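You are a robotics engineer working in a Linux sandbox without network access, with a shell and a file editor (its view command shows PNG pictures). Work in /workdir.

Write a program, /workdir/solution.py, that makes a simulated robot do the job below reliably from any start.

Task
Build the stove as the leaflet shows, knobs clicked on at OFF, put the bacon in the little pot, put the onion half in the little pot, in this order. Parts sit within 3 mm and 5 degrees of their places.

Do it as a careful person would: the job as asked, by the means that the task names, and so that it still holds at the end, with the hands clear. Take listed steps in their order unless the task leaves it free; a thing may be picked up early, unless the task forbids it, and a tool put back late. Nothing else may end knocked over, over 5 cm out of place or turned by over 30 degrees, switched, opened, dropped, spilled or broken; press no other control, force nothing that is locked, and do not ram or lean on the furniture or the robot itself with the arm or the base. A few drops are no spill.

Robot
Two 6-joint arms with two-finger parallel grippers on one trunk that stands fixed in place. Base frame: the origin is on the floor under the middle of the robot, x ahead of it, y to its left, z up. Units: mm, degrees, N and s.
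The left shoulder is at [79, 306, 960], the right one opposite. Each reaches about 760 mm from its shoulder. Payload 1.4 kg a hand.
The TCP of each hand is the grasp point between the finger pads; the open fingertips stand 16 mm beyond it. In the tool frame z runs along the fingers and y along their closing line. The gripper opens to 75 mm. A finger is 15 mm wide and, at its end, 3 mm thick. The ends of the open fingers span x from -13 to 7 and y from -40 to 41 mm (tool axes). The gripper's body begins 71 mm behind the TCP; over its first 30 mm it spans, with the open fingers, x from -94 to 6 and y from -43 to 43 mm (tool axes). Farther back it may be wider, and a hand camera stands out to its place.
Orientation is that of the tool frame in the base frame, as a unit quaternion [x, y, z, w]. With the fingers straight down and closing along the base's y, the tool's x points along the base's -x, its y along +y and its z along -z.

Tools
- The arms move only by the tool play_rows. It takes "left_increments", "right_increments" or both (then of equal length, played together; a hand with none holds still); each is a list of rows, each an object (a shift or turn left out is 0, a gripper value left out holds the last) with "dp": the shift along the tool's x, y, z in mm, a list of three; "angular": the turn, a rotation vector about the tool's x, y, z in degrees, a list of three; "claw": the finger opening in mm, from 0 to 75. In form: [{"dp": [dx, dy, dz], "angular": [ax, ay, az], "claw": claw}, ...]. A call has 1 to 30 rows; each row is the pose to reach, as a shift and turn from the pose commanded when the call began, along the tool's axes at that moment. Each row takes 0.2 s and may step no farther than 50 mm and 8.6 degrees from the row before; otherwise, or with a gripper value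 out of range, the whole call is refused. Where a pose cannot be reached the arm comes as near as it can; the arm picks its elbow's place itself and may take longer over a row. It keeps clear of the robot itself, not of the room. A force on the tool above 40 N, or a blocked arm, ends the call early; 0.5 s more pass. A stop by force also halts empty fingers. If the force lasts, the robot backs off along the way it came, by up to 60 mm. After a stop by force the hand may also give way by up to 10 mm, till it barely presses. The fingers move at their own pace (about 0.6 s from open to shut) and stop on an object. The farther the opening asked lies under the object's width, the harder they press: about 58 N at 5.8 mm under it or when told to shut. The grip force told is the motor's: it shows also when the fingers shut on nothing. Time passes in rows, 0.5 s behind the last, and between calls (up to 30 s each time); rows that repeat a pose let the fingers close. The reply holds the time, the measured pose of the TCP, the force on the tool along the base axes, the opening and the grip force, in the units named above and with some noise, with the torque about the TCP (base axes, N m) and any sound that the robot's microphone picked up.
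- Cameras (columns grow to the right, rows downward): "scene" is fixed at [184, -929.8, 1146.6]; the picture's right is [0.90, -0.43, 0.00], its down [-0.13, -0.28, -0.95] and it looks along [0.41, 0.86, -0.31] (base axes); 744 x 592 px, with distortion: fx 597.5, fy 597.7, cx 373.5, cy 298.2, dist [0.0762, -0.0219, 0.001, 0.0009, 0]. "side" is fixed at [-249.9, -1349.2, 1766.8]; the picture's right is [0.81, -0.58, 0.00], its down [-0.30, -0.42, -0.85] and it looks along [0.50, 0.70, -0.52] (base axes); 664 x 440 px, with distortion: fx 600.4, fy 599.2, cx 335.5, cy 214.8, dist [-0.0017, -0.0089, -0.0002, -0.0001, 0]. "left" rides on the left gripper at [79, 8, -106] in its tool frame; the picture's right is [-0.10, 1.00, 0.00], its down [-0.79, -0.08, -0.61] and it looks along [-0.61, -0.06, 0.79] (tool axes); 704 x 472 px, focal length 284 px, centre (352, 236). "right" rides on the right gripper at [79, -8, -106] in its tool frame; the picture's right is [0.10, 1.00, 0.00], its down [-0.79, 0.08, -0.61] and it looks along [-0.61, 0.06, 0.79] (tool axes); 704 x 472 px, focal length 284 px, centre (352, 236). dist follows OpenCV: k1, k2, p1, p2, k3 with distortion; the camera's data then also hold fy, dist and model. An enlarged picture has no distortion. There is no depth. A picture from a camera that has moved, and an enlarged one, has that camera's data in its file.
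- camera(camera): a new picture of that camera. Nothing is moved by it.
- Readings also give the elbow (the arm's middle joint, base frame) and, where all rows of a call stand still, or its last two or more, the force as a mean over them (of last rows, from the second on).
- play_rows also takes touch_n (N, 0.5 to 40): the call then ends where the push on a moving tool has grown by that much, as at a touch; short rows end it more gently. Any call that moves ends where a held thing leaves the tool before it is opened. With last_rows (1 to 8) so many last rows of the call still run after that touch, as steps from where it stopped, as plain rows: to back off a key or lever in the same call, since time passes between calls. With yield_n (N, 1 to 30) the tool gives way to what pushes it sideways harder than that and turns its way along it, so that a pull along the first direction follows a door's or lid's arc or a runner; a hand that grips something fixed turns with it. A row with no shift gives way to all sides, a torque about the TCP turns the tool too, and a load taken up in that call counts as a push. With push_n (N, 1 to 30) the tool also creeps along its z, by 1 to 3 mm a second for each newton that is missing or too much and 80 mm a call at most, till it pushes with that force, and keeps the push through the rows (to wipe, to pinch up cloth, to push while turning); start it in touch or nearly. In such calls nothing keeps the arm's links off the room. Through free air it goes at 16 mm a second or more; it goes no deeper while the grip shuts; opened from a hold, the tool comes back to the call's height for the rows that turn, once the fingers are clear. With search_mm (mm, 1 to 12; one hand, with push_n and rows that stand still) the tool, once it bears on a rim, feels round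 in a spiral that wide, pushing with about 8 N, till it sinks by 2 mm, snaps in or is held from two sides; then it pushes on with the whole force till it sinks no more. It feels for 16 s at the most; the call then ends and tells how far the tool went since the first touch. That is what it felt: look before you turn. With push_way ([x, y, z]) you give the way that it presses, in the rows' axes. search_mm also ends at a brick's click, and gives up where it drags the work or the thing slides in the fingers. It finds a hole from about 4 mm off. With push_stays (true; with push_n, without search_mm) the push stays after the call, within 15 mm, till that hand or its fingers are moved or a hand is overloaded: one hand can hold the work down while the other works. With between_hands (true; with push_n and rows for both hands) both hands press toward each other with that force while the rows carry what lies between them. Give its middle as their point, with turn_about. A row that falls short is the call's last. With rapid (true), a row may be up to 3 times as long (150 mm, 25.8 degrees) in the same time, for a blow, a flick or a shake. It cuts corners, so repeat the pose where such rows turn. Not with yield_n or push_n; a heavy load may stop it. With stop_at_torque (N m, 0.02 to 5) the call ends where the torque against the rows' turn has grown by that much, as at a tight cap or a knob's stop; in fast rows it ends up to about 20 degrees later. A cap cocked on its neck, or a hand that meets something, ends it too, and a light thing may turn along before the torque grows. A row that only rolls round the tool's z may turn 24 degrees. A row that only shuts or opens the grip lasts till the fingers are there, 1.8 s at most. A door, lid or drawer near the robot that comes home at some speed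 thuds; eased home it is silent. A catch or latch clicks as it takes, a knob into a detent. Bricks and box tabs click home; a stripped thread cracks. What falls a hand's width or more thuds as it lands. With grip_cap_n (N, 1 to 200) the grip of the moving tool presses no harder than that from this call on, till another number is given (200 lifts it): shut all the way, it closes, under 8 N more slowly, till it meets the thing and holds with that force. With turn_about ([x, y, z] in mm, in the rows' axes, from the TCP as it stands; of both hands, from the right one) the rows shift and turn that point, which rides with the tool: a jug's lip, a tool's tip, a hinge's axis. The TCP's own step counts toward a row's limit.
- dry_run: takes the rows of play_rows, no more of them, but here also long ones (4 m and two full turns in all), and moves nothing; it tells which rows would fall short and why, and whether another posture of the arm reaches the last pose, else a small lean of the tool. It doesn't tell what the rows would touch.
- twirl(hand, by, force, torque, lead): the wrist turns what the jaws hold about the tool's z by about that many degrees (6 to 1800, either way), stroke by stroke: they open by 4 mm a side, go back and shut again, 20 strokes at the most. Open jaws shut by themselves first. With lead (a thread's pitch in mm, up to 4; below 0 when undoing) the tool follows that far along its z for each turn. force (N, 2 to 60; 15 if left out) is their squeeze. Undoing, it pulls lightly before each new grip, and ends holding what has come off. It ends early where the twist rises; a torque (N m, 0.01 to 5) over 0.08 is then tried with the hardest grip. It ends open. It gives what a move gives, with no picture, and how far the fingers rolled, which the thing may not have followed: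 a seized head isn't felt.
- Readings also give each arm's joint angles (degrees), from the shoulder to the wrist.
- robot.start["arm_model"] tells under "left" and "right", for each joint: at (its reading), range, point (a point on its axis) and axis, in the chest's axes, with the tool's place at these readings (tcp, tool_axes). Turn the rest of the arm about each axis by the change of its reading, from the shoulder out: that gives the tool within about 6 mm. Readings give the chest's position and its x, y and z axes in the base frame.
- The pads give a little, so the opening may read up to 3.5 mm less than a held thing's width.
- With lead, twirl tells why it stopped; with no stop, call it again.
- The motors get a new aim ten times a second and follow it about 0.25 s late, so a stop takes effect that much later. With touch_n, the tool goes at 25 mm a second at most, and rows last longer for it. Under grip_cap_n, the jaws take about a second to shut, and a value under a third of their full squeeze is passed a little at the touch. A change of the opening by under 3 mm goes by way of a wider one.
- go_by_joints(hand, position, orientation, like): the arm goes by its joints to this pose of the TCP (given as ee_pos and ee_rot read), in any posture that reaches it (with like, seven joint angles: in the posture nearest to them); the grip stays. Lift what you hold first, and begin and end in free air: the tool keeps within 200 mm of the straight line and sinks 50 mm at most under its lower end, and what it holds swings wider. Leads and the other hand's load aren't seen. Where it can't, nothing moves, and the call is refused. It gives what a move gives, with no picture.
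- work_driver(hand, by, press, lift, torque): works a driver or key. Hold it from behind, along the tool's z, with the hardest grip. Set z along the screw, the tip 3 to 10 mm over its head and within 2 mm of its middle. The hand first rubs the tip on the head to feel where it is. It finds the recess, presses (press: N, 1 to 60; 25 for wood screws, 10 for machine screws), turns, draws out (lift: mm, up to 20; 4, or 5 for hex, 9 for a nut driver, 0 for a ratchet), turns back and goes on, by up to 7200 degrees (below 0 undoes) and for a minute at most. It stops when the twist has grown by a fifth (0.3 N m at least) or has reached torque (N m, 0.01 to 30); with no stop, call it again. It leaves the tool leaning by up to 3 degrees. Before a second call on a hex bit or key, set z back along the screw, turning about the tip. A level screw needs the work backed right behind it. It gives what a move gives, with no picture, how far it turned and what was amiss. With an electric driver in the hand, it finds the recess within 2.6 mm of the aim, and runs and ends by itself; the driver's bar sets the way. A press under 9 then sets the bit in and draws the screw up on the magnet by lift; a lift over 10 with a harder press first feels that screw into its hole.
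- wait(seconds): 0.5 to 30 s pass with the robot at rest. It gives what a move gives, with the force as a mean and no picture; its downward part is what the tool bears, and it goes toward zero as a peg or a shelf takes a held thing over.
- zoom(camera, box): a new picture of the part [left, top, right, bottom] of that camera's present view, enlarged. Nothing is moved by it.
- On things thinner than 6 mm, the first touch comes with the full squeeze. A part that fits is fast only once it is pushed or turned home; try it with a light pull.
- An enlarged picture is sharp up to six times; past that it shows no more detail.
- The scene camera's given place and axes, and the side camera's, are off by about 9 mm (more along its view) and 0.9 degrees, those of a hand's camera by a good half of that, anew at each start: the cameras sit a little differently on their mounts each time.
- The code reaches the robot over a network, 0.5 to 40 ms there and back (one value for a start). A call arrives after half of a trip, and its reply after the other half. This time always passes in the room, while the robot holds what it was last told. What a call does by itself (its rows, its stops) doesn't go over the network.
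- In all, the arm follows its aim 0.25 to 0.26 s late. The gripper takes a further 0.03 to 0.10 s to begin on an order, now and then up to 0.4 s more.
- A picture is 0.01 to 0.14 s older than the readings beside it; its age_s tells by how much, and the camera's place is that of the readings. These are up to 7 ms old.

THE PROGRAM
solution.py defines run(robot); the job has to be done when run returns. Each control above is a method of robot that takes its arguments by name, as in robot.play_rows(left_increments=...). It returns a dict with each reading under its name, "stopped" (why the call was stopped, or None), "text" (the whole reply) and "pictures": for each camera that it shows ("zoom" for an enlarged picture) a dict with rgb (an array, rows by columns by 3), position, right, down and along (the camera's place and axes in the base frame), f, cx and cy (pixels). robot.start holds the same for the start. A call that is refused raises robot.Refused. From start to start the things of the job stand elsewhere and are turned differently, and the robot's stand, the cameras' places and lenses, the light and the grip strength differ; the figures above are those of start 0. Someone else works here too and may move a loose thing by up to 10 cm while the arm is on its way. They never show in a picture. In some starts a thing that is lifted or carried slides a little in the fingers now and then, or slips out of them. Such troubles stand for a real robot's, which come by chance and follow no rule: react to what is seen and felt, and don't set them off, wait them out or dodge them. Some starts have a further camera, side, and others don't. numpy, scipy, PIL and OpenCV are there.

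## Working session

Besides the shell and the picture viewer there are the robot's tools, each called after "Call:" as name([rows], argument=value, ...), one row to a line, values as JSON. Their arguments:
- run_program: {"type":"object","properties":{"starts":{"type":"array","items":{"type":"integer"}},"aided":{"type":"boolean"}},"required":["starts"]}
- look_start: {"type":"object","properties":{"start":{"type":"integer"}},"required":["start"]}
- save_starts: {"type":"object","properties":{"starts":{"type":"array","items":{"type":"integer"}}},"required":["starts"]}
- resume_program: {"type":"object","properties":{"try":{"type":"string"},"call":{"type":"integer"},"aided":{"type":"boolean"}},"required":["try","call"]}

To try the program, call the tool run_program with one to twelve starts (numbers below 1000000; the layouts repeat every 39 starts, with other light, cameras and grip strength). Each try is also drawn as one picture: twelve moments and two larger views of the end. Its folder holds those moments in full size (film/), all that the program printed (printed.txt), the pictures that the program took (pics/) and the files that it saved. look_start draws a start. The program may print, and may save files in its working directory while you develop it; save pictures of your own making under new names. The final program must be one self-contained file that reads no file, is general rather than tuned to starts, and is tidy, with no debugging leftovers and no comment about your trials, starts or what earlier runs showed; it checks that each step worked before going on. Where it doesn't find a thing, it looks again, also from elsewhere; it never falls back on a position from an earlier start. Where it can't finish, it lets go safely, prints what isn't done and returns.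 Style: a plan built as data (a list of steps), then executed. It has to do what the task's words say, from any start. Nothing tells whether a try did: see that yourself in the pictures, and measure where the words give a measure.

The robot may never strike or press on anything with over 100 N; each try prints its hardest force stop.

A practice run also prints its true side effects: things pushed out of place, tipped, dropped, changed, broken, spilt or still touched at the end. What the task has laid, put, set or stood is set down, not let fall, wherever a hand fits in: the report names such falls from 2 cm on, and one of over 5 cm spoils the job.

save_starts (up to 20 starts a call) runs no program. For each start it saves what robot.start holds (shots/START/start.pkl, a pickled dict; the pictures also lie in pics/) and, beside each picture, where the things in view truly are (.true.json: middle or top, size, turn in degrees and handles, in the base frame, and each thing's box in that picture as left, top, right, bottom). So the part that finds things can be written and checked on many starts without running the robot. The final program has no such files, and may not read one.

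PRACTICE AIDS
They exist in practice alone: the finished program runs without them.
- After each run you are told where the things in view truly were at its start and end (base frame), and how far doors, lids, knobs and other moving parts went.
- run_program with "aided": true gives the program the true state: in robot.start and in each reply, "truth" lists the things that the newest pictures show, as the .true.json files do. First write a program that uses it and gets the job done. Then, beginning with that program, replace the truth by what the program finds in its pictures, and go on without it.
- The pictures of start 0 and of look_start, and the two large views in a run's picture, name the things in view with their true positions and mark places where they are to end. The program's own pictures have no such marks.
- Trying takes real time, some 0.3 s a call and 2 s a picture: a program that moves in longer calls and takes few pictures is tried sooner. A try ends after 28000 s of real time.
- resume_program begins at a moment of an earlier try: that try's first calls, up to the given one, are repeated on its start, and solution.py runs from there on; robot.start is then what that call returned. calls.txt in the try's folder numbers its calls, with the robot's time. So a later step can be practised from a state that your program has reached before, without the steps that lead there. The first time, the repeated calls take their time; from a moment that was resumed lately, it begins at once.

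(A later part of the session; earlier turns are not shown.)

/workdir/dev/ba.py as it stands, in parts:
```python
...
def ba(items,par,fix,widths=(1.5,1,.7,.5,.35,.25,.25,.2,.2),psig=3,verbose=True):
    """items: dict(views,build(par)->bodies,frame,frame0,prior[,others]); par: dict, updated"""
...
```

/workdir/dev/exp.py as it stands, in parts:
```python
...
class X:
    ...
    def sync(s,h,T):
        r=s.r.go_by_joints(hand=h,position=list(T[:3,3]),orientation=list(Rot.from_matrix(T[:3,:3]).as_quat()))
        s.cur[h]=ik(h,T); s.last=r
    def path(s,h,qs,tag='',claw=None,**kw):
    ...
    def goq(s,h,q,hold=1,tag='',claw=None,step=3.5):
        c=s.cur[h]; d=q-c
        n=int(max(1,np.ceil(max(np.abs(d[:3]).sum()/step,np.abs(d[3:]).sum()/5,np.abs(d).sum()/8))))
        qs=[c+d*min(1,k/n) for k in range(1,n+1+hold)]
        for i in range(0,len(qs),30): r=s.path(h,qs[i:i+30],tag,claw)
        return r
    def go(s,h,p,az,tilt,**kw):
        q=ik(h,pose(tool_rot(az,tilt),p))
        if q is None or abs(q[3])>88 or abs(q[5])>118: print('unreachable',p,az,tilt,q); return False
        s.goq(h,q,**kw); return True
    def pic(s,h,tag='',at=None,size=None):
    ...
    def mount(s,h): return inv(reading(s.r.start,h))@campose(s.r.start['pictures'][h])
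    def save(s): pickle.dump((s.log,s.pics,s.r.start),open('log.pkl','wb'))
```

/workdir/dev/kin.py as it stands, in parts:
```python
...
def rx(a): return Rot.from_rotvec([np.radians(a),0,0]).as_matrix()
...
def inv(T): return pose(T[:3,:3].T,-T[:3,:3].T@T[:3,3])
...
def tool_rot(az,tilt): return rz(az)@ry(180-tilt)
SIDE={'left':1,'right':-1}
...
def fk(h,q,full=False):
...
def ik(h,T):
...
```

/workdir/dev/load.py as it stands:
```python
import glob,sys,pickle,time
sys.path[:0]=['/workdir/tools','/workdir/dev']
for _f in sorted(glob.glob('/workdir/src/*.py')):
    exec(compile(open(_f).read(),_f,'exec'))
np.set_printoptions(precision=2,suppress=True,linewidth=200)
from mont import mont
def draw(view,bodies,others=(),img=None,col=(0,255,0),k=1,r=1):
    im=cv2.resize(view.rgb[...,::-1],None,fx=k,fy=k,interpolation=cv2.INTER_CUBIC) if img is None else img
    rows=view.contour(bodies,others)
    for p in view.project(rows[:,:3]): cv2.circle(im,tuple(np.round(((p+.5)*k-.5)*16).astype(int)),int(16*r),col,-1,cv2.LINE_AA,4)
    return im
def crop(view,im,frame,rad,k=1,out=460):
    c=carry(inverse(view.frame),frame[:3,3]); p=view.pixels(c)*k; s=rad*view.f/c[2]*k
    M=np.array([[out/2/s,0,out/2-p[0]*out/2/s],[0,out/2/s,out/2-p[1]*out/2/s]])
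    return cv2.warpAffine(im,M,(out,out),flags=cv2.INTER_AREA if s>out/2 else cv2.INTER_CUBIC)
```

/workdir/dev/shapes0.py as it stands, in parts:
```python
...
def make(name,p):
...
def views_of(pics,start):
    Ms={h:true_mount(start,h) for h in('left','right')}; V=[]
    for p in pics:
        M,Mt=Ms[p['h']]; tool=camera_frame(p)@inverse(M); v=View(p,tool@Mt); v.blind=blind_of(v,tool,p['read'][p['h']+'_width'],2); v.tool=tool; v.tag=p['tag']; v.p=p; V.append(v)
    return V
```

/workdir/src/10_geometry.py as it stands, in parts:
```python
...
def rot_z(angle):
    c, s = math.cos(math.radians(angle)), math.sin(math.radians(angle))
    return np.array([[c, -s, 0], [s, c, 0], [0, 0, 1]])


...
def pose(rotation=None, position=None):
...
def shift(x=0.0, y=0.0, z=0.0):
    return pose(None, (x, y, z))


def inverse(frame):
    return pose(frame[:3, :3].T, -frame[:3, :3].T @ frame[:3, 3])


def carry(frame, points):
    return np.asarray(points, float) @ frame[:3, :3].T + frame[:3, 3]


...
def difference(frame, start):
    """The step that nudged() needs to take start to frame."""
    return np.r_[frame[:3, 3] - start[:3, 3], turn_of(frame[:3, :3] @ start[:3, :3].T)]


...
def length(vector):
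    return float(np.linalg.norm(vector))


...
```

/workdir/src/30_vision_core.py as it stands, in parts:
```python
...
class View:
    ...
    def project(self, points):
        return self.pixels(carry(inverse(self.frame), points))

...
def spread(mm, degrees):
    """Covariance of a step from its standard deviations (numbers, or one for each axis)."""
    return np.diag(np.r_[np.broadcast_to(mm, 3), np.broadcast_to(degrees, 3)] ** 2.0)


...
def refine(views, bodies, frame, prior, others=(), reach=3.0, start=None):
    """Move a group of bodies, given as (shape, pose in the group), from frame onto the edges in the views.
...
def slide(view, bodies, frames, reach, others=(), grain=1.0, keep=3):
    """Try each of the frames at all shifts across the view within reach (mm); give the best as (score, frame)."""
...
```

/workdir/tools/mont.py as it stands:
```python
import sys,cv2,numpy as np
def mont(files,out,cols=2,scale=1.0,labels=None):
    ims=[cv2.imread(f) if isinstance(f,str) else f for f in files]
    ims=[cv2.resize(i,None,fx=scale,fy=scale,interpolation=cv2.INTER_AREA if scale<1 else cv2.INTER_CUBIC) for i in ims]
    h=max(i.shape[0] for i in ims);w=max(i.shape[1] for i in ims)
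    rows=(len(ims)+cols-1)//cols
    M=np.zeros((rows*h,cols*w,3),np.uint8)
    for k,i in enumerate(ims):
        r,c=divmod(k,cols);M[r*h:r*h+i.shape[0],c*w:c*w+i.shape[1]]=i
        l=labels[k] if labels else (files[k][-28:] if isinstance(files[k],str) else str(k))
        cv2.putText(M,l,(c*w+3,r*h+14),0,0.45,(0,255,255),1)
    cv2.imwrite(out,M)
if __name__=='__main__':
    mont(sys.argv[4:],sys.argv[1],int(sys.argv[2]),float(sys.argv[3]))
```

View /workdir/view/a.png

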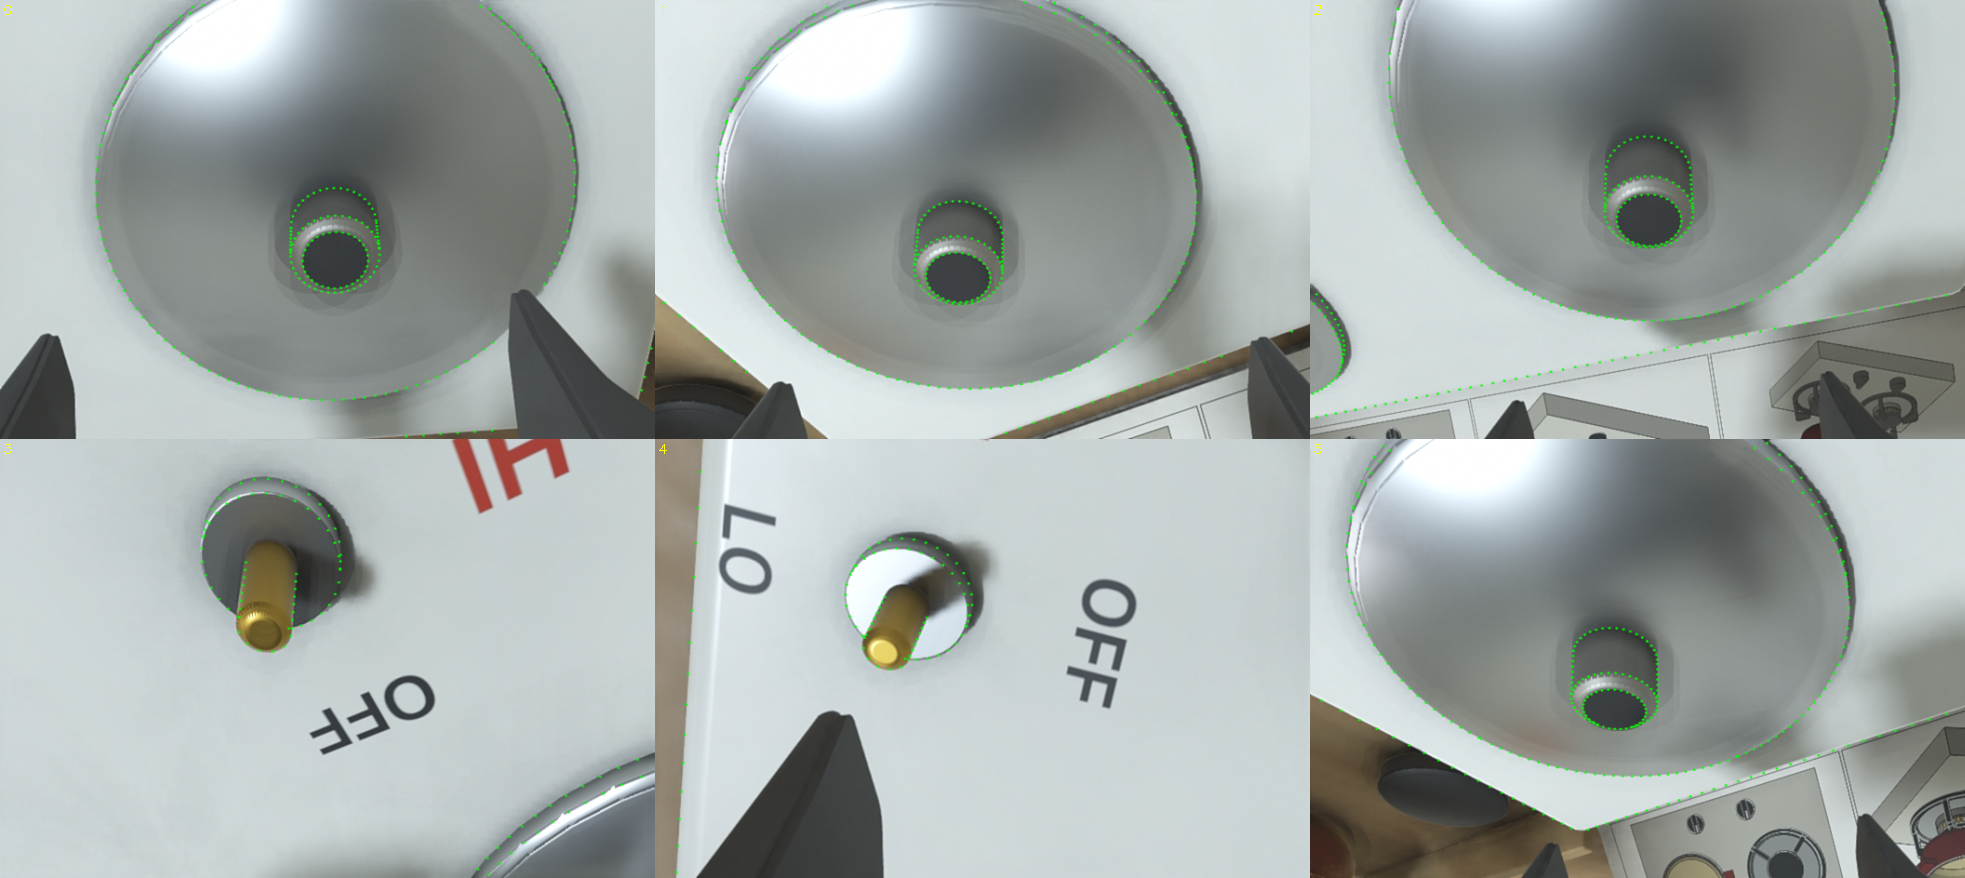

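View /workdir/view/b.png

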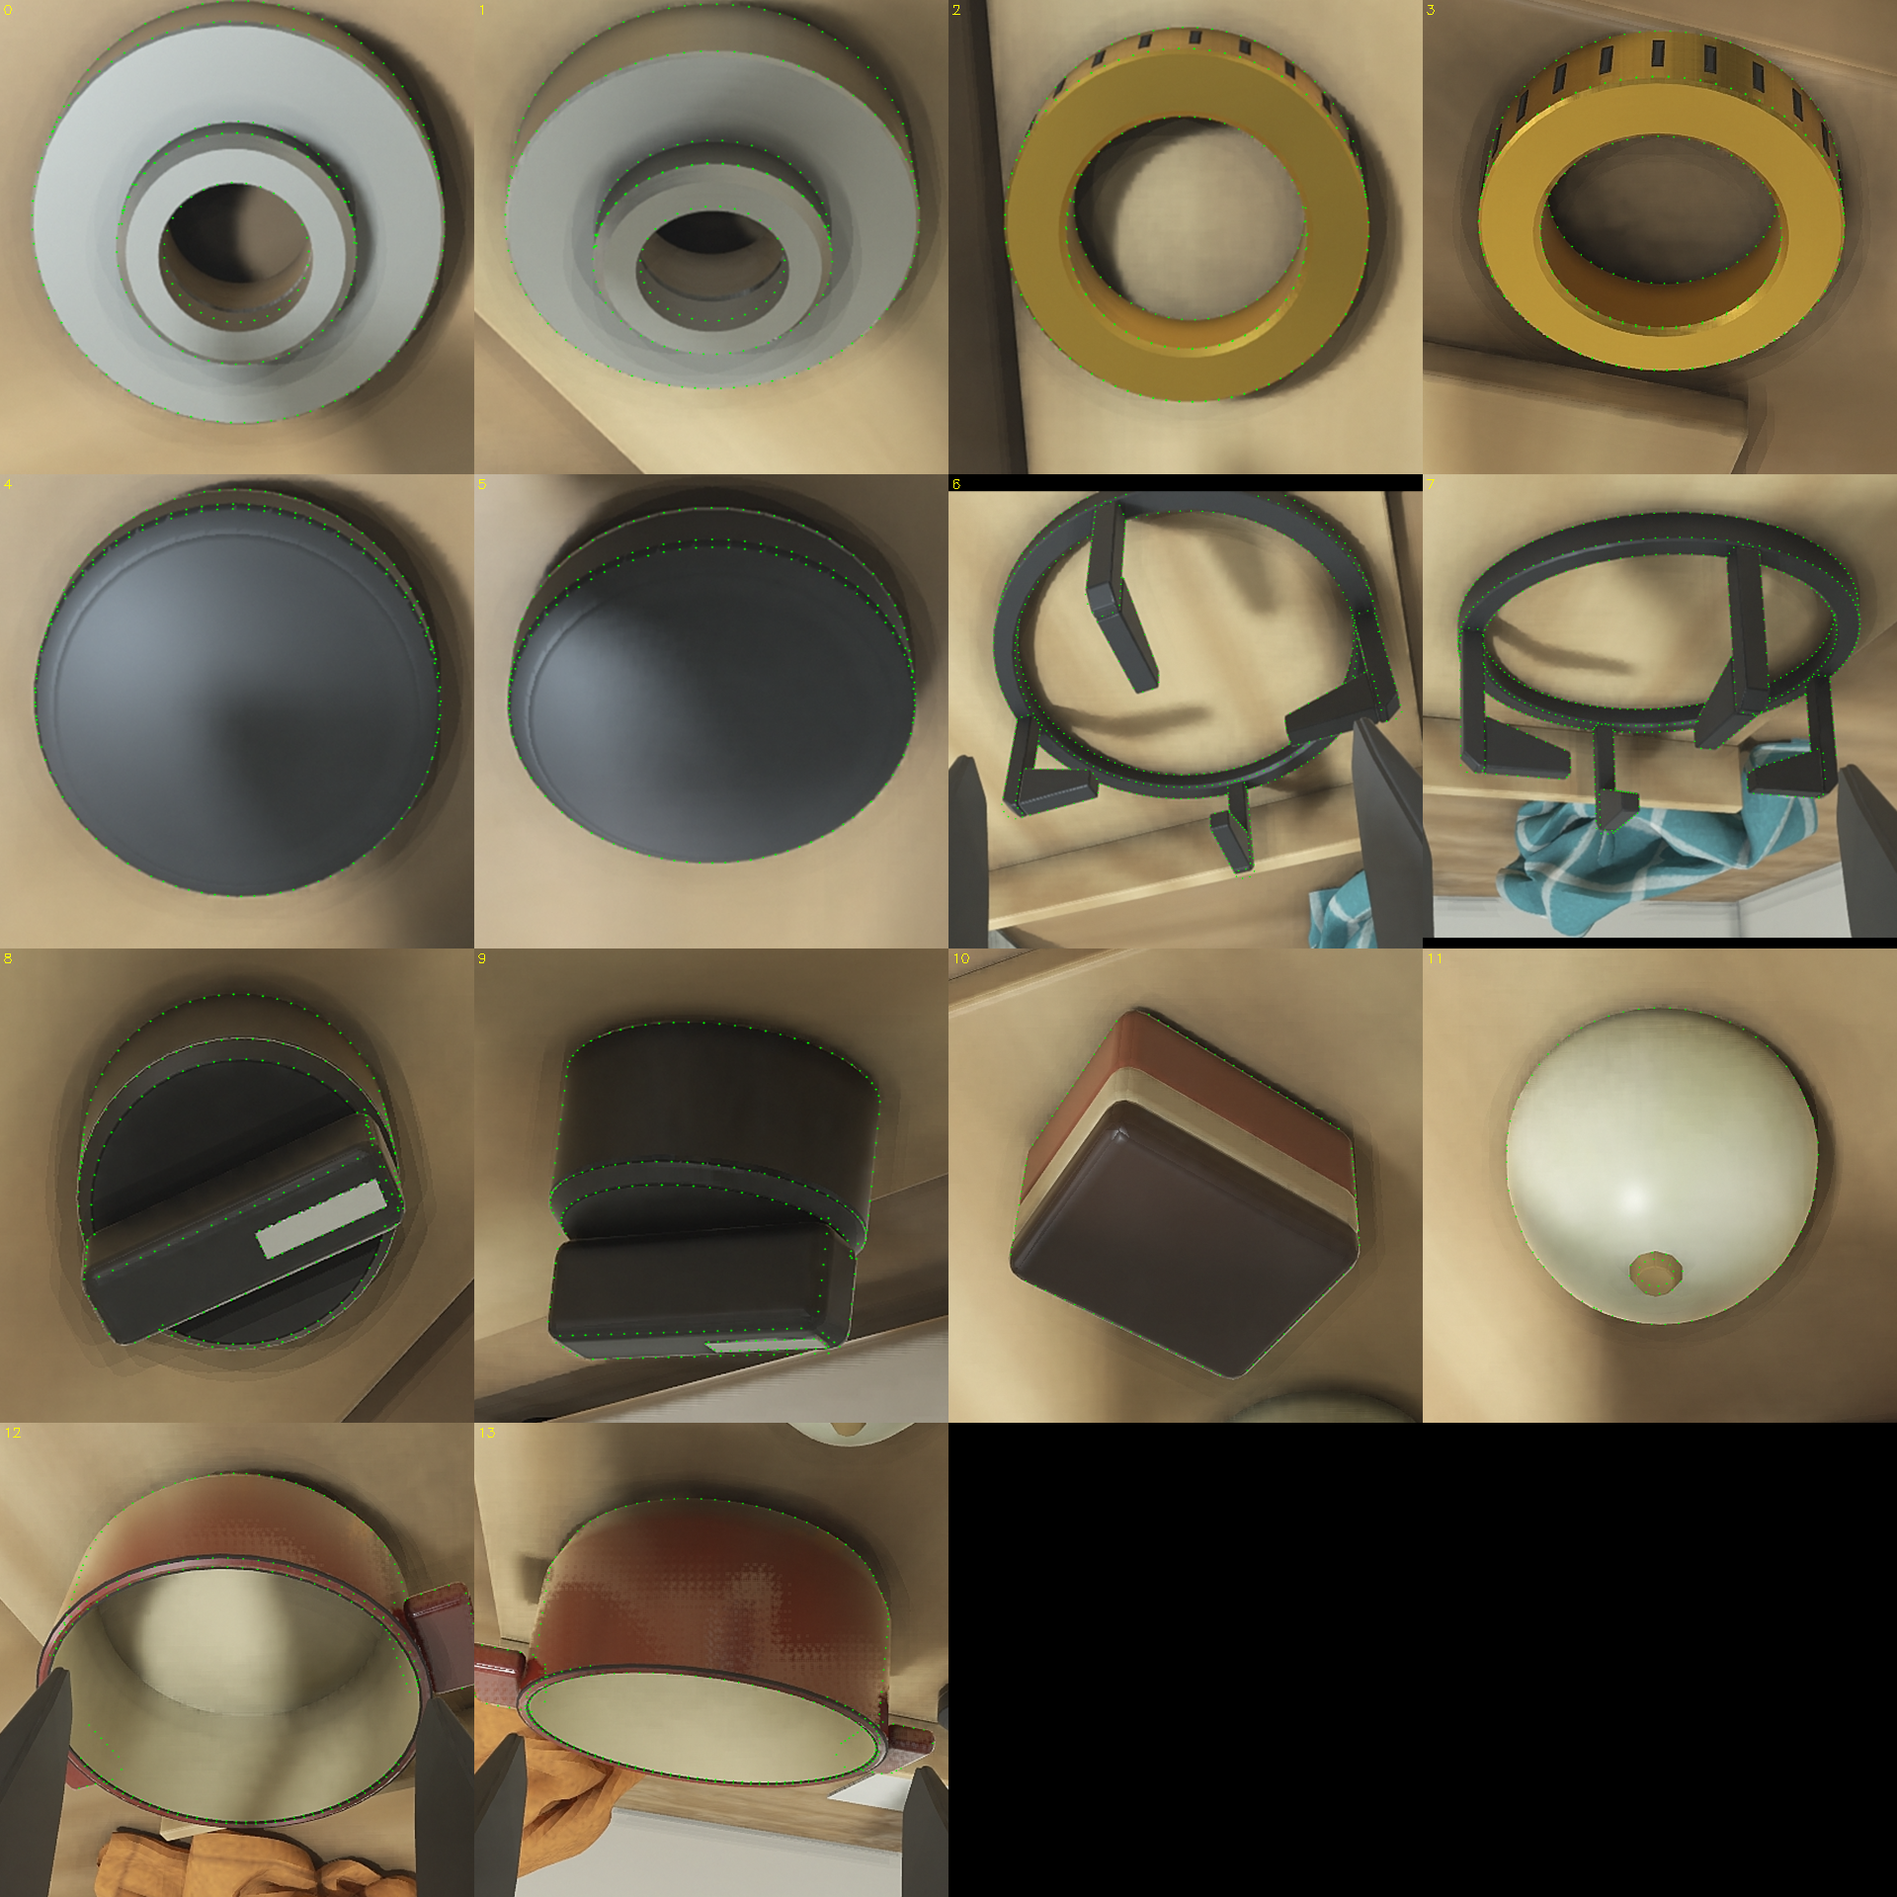

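```bash
cd /workdir
cat > solution.py <<'E'
import sys; sys.path.insert(0,'/workdir/dev')
from exp import *
def run(robot):
    x=X(robot); rng=np.random.default_rng(1)
    S=np.array([t for t in robot.start['truth'] if t['name']=='table stove'][0]['centre'])
    for h in ('right','left'): x.sync(h,pose(tool_rot(20*SIDE[h],0),[300,420*SIDE[h],980]))
    for h in ('left','right'):
        s=SIDE[h]; n=0; M=x.mount(h)
        while n<24:
            p=np.array([rng.uniform(230,S[0]+50),S[1]+rng.uniform(-330,330),rng.uniform(860,960)])
            if p[1]*s<-100: continue
            T=pose(tool_rot(rng.uniform(-130,130),rng.uniform(-15,45))@rx(rng.uniform(-8,8)),p); q=ik(h,T)
            if q is None or abs(q[3])>85 or abs(q[5])>112 or q[2]<25 or q[2]>150 or abs(q[4]-90)>35: continue
            C=T@M; c=inv(C)@np.r_[S+[0,0,17],1]
            if C[2,3]<910 or c[2]<60 or abs(c[0]/c[2])>.7 or not -.7<c[1]/c[2]<.05 or c[2]>380: continue
            if min(fk(h,x.cur[h]+(q-x.cur[h])*k)[2,3] for k in np.linspace(0,1,9))<850: continue
            x.goq(h,q,hold=2); x.pic(h,'stove'); n+=1
            if n%4==0:
                x.goq(h,q+[1.5,0,0,0,0,0]*np.array(rng.choice([-1,1]))+[0,0,0,0,2,2]*np.array(rng.choice([-1,1])),hold=2); x.pic(h,'stove')
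        x.go(h,(300,420*s,980),20*s,0)
    x.save()
E
```

```text
(no output)
```

Call:
run_program(starts=[12,13,14], aided=true)

```text
start 12: the program ran to its end; ended at 327 s after 143 calls; force stops 0; side effects: none; picture: runs/008_start12/film.png
truly, at the start (base frame, mm): table stove middle [435.0, 125.0, 775.0], turned -90.0 degrees; alloy ring base middle [305.0, 441.0, 758.0], turned 3.0 degrees; brass flame ring middle [514.0, 337.0, 755.0], turned -106.0 degrees; black flame cover middle [370.0, -98.0, 756.0], turned -90.0 degrees; pan support middle [277.0, 570.0, 771.0], turned -103.0 degrees; alloy ring base middle [266.0, 207.0, 749.0], turned -135.0 degrees; brass flame ring middle [273.0, 78.0, 746.0], turned -61.0 degrees; black flame cover middle [258.0, -65.0, 756.0], turned -15.0 degrees; pan support middle [441.0, 516.0, 774.0], turned 92.0 degrees; little pot middle [468.0, -238.0, 777.0], turned -90.0 degrees; stove knob middle [258.0, -147.0, 762.0], turned -82.0 degrees; stove knob middle [343.0, -178.0, 762.0], turned -90.0 degrees; bacon middle [222.0, -203.0, 753.0], turned 89.0 degrees; little pot top [468.0, -238.0, 753.0], turned 90.0 degrees; onion half middle [353.0, -318.0, 763.0], turned 160.0 degrees; stove grate board middle [400.0, 440.0, 759.0], turned -90.0 degrees
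truly, at the end (base frame, mm): table stove middle [435.0, 125.0, 775.0], turned -90.0 degrees; alloy ring base middle [305.0, 441.0, 758.0], turned 3.0 degrees; brass flame ring middle [514.0, 337.0, 755.0], turned -106.0 degrees; black flame cover middle [370.0, -98.0, 756.0], turned -90.0 degrees; pan support middle [277.0, 570.0, 771.0], turned -103.0 degrees; alloy ring base middle [266.0, 207.0, 749.0], turned -135.0 degrees; brass flame ring middle [273.0, 78.0, 746.0], turned -61.0 degrees; black flame cover middle [258.0, -65.0, 756.0], turned -15.0 degrees; pan support middle [441.0, 516.0, 774.0], turned 92.0 degrees; little pot middle [468.0, -238.0, 777.0], turned -90.0 degrees; stove knob middle [258.0, -147.0, 762.0], turned -82.0 degrees; stove knob middle [343.0, -178.0, 762.0], turned -90.0 degrees; bacon middle [222.0, -203.0, 753.0], turned 89.0 degrees; little pot top [468.0, -238.0, 753.0], turned 90.0 degrees; onion half middle [353.0, -318.0, 763.0], turned 160.0 degrees; stove grate board middle [400.0, 440.0, 759.0], turned -90.0 degrees

start 13: the program ran to its end; ended at 333 s after 145 calls; force stops 0; side effects: none; picture: runs/008_start13/film.png
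truly, at the start (base frame, mm): table stove middle [470.0, 79.0, 775.0], turned 89.0 degrees; alloy ring base middle [293.0, 335.0, 758.0], turned 44.0 degrees; brass flame ring middle [405.0, 302.0, 755.0], turned -180.0 degrees; black flame cover middle [368.0, -164.0, 756.0], turned 76.0 degrees; pan support middle [309.0, 520.0, 771.0], turned -169.0 degrees; alloy ring base middle [309.0, -1.0, 749.0], turned -101.0 degrees; brass flame ring middle [285.0, -112.0, 752.0], turned 149.0 degrees; black flame cover middle [512.0, -148.0, 756.0], turned -90.0 degrees; pan support middle [503.0, 525.0, 773.0], turned -143.0 degrees; little pot middle [528.0, -380.0, 776.0], turned -65.0 degrees; stove knob middle [268.0, -290.0, 753.0], turned 15.0 degrees; stove knob middle [413.0, -237.0, 762.0], turned -107.0 degrees; bacon middle [318.0, -367.0, 762.0], turned 91.0 degrees; little pot top [528.0, -376.0, 752.0], turned 115.0 degrees; onion half middle [390.0, -346.0, 763.0], turned 0.0 degrees; stove grate board middle [450.0, 390.0, 759.0], turned -90.0 degrees
truly, at the end (base frame, mm): table stove middle [470.0, 79.0, 775.0], turned 89.0 degrees; alloy ring base middle [293.0, 335.0, 758.0], turned 44.0 degrees; brass flame ring middle [405.0, 302.0, 755.0], turned -180.0 degrees; black flame cover middle [368.0, -164.0, 756.0], turned 76.0 degrees; pan support middle [309.0, 520.0, 771.0], turned -169.0 degrees; alloy ring base middle [309.0, -1.0, 749.0], turned -101.0 degrees; brass flame ring middle [285.0, -112.0, 752.0], turned 149.0 degrees; black flame cover middle [512.0, -148.0, 756.0], turned -90.0 degrees; pan support middle [503.0, 525.0, 773.0], turned -143.0 degrees; little pot middle [528.0, -380.0, 776.0], turned -65.0 degrees; stove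 knob middle [268.0, -290.0, 753.0], turned 15.0 degrees; stove knob middle [413.0, -237.0, 762.0], turned -107.0 degrees; bacon middle [318.0, -367.0, 762.0], turned 91.0 degrees; little pot top [528.0, -376.0, 752.0], turned 115.0 degrees; onion half middle [390.0, -346.0, 763.0], turned 0.0 degrees; stove grate board middle [450.0, 390.0, 759.0], turned -90.0 degrees

start 14: the program ran to its end; ended at 316 s after 142 calls; force stops 0; side effects: none; picture: runs/008_start14/film.png
truly, at the start (base frame, mm): table stove middle [535.0, 125.0, 775.0], turned -90.0 degrees; alloy ring base middle [366.0, 278.0, 749.0], turned -99.0 degrees; brass flame ring middle [589.0, 332.0, 755.0], turned -6.0 degrees; black flame cover middle [470.0, -98.0, 756.0], turned -90.0 degrees; pan support middle [412.0, 498.0, 774.0], turned -45.0 degrees; alloy ring base middle [360.0, 185.0, 749.0], turned 157.0 degrees; brass flame ring middle [377.0, -161.0, 755.0], turned -4.0 degrees; black flame cover middle [362.0, 53.0, 747.0], turned -12.0 degrees; pan support middle [583.0, 543.0, 774.0], turned 85.0 degrees; little pot middle [568.0, -238.0, 777.0], turned -90.0 degrees; stove knob middle [295.0, -82.0, 753.0], turned -161.0 degrees; stove knob middle [443.0, -178.0, 762.0], turned -90.0 degrees; bacon middle [377.0, -225.0, 762.0], turned -161.0 degrees; little pot top [568.0, -238.0, 753.0], turned 90.0 degrees; onion half middle [448.0, -265.0, 763.0], turned -90.0 degrees; stove grate board middle [500.0, 440.0, 759.0], turned -90.0 degrees
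truly, at the end (base frame, mm): table stove middle [535.0, 125.0, 775.0], turned -90.0 degrees; alloy ring base middle [366.0, 278.0, 749.0], turned -99.0 degrees; brass flame ring middle [589.0, 332.0, 755.0], turned -6.0 degrees; black flame cover middle [470.0, -98.0, 756.0], turned -90.0 degrees; pan support middle [412.0, 498.0, 774.0], turned -45.0 degrees; alloy ring base middle [360.0, 185.0, 749.0], turned 157.0 degrees; brass flame ring middle [377.0, -161.0, 755.0], turned -4.0 degrees; black flame cover middle [362.0, 53.0, 747.0], turned -12.0 degrees; pan support middle [583.0, 543.0, 774.0], turned 85.0 degrees; little pot middle [568.0, -238.0, 777.0], turned -90.0 degrees; stove knob middle [295.0, -82.0, 753.0], turned -161.0 degrees; stove knob middle [443.0, -178.0, 762.0], turned -90.0 degrees; bacon middle [377.0, -225.0, 762.0], turned -161.0 degrees; little pot top [568.0, -238.0, 753.0], turned 90.0 degrees; onion half middle [448.0, -265.0, 763.0], turned -90.0 degrees; stove grate board middle [500.0, 440.0, 759.0], turned -90.0 degrees
```

```bash
cd /workdir; cat > dev/t_ba2.py <<'E'
for f in('load','shapes0','ba'): exec(open(f'/workdir/dev/{f}.py').read())
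PAR.update(pickle.load(open('dev/par1.pkl','rb')))
PAR['base']=dict(r=28.5,h=11,cr=16,ch=16,cr2=14,H=18,ir=10.5); FIX['base']=['r','H']
PAR['ring']=dict(r=25,h=11,r2=24.2,H=12,ir2=17.7,ir=16.5,ih=10.7); FIX['ring']=['r','H']
PAR['pot']=dict(r=61,H=56,ir=57.5,rb=58.5,zb=8,hx=78,hy=17.3,hz0=41,hz1=49.5); FIX['pot']=['hx']
PAR['support'].update(H=50,az0=43,az1=34);FIX['support']=['r']
log,pics,start=pickle.load(open('runs/006_start9/log.pkl','rb'))
V=views_of(pics,start); tr=[t for t in start['truth'] if 'centre' in t]
names={'base':'alloy','ring':'brass','pot':'little pot'}
ims=[]
for n,tn in names.items():
    par=PAR[n]; S=make(n,par); its=[]
    for v in V:
        if v.tag!=n: continue
        t=min((t for t in tr if t['name'].startswith(tn) and 'board' not in t['name']),key=lambda t:length(v.project(np.array(t['centre']))-[352,236])+1e4*(carry(inverse(v.frame),t['centre'])[2]<0))
        T0=pose(rot_z(t['yaw']),(*t['centre'][:2],t['foot_top_z'][0]))
        c=slide(v,[(S,I4)],[T0],15,grain=1 if n in('pot','support') else .6)
        f=max((refine([v],[(S,I4)],x[1],spread(8,3),reach=2) for x in c),key=lambda f:f.score)
        its.append(dict(views=[v],build=lambda p:[(make(n,p),I4)],frame=f.frame,frame0=f.frame,prior=spread(8,3),T0=T0))
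    print(n); ba(its,par,FIX[n],widths=(.4,.3,.3,.25,.25,.2,.2,.15,.15) if n!='pot' else (.7,.5,.5,.4,.3,.3,.3),psig=.5); S=make(n,par)
    for it in (its[1],its[-1]) if n!='pot' else its[:1]:
        v=it['views'][0]; ims.append(crop(v,draw(v,[(S,it['frame'])],k=2,r=1),it['frame']@shift(z=35 if n in('pot','support') else 10),{'pot':75}.get(n,33),2,620))
mont(ims,'view/b.png',3,1)
pickle.dump(PAR,open('dev/par2.pkl','wb'))
E
python3 dev/t_ba2.py
cat > dev/t_arm.py <<'E'
for f in('load','shapes0'): exec(open(f'/workdir/dev/{f}.py').read())
import kin
PAR.update(pickle.load(open('dev/par1.pkl','rb'))); S=make('stove',PAR['stove']); out={}
for s in (12,13,14):
    log,pics,start=pickle.load(open(f'runs/008_start{s}/log.pkl','rb'))
    t=[t for t in start['truth'] if t['name']=='table stove'][0]; T0=pose(rot_z(t['yaw']),(*t['centre'][:2],792))
    for v in views_of(pics,start):
        h=v.p['h']; c=slide(v,[(S,I4)],[T0],35,grain=2,keep=4)
        f=max((refine([v],[(S,I4)],T0,spread(15,4),reach=6,start=x[1]) for x in c),key=lambda f:f.score)
        q=kin.ik(h,v.tool); Tt=T0@inverse(f.frame)@v.tool
        out.setdefault((s,h),[]).append((q,difference(Tt,v.tool),f.score,f.count,v.tool,np.sqrt(np.diag(f.covariance))))
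    for h in('left','right'):
        D=np.array([o[1] for o in out[s,h]]); print(s,h,np.median(D,0),D.std(0),np.sort([o[2] for o in out[s,h]])[[0,1,2,3,14]])
pickle.dump(out,open('dev/armerr.pkl','wb'))
E
python3 dev/t_arm.py
```

```text
base
h=10.97(0.05) cr=16.22(0.02) ch=16.20(0.06) cr2=14.77(0.02) ir=10.36(0.02) 
 scores [0.79 0.71 0.75 0.69]
ring
h=11.35(0.04) r2=24.60(0.02) ir2=17.50(0.02) ir=16.61(0.02) ih=10.89(0.04) 
 scores [0.66 0.62 0.66 0.71 0.74 0.71]
pot
r=61.24(0.10) H=54.76(0.16) ir=58.27(0.10) rb=58.84(0.14) zb=8.10(0.27) hy=17.39(0.21) hz0=40.95(0.21) hz1=49.27(0.23) 
 scores [0.68 0.75 0.7 ]
12 left [-0.23 -1.08  1.83  0.74 -1.61 -0.37] [1.61 1.14 0.94 0.22 0.23 0.22] [0.61 0.67 0.67 0.69 0.74]
12 right [-2.36  0.73  0.32  0.5  -0.27 -1.57] [1.68 1.54 2.08 0.27 0.38 0.39] [0.67 0.69 0.69 0.71 0.78]
13 left [ 0.23 -0.26  1.38  2.51 -1.75 -1.03] [1.4  1.04 2.02 0.51 0.53 0.79] [0.67 0.69 0.7  0.71 0.74]
13 right [ 0.92 -4.75 -1.23 -3.13 -0.51  0.73] [1.63 1.96 1.81 0.16 0.61 0.43] [0.67 0.68 0.69 0.7  0.73]
14 left [-2.79  4.02  0.82 -3.43  2.82  1.33] [1.51 2.29 3.26 0.64 0.77 0.88] [0.53 0.56 0.58 0.62 0.7 ]
14 right [  1.02 -12.16  -5.73  -3.67   2.41  -0.47] [3.12 3.44 2.91 0.56 0.82 0.26] [0.68 0.69 0.69 0.69 0.72]
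```

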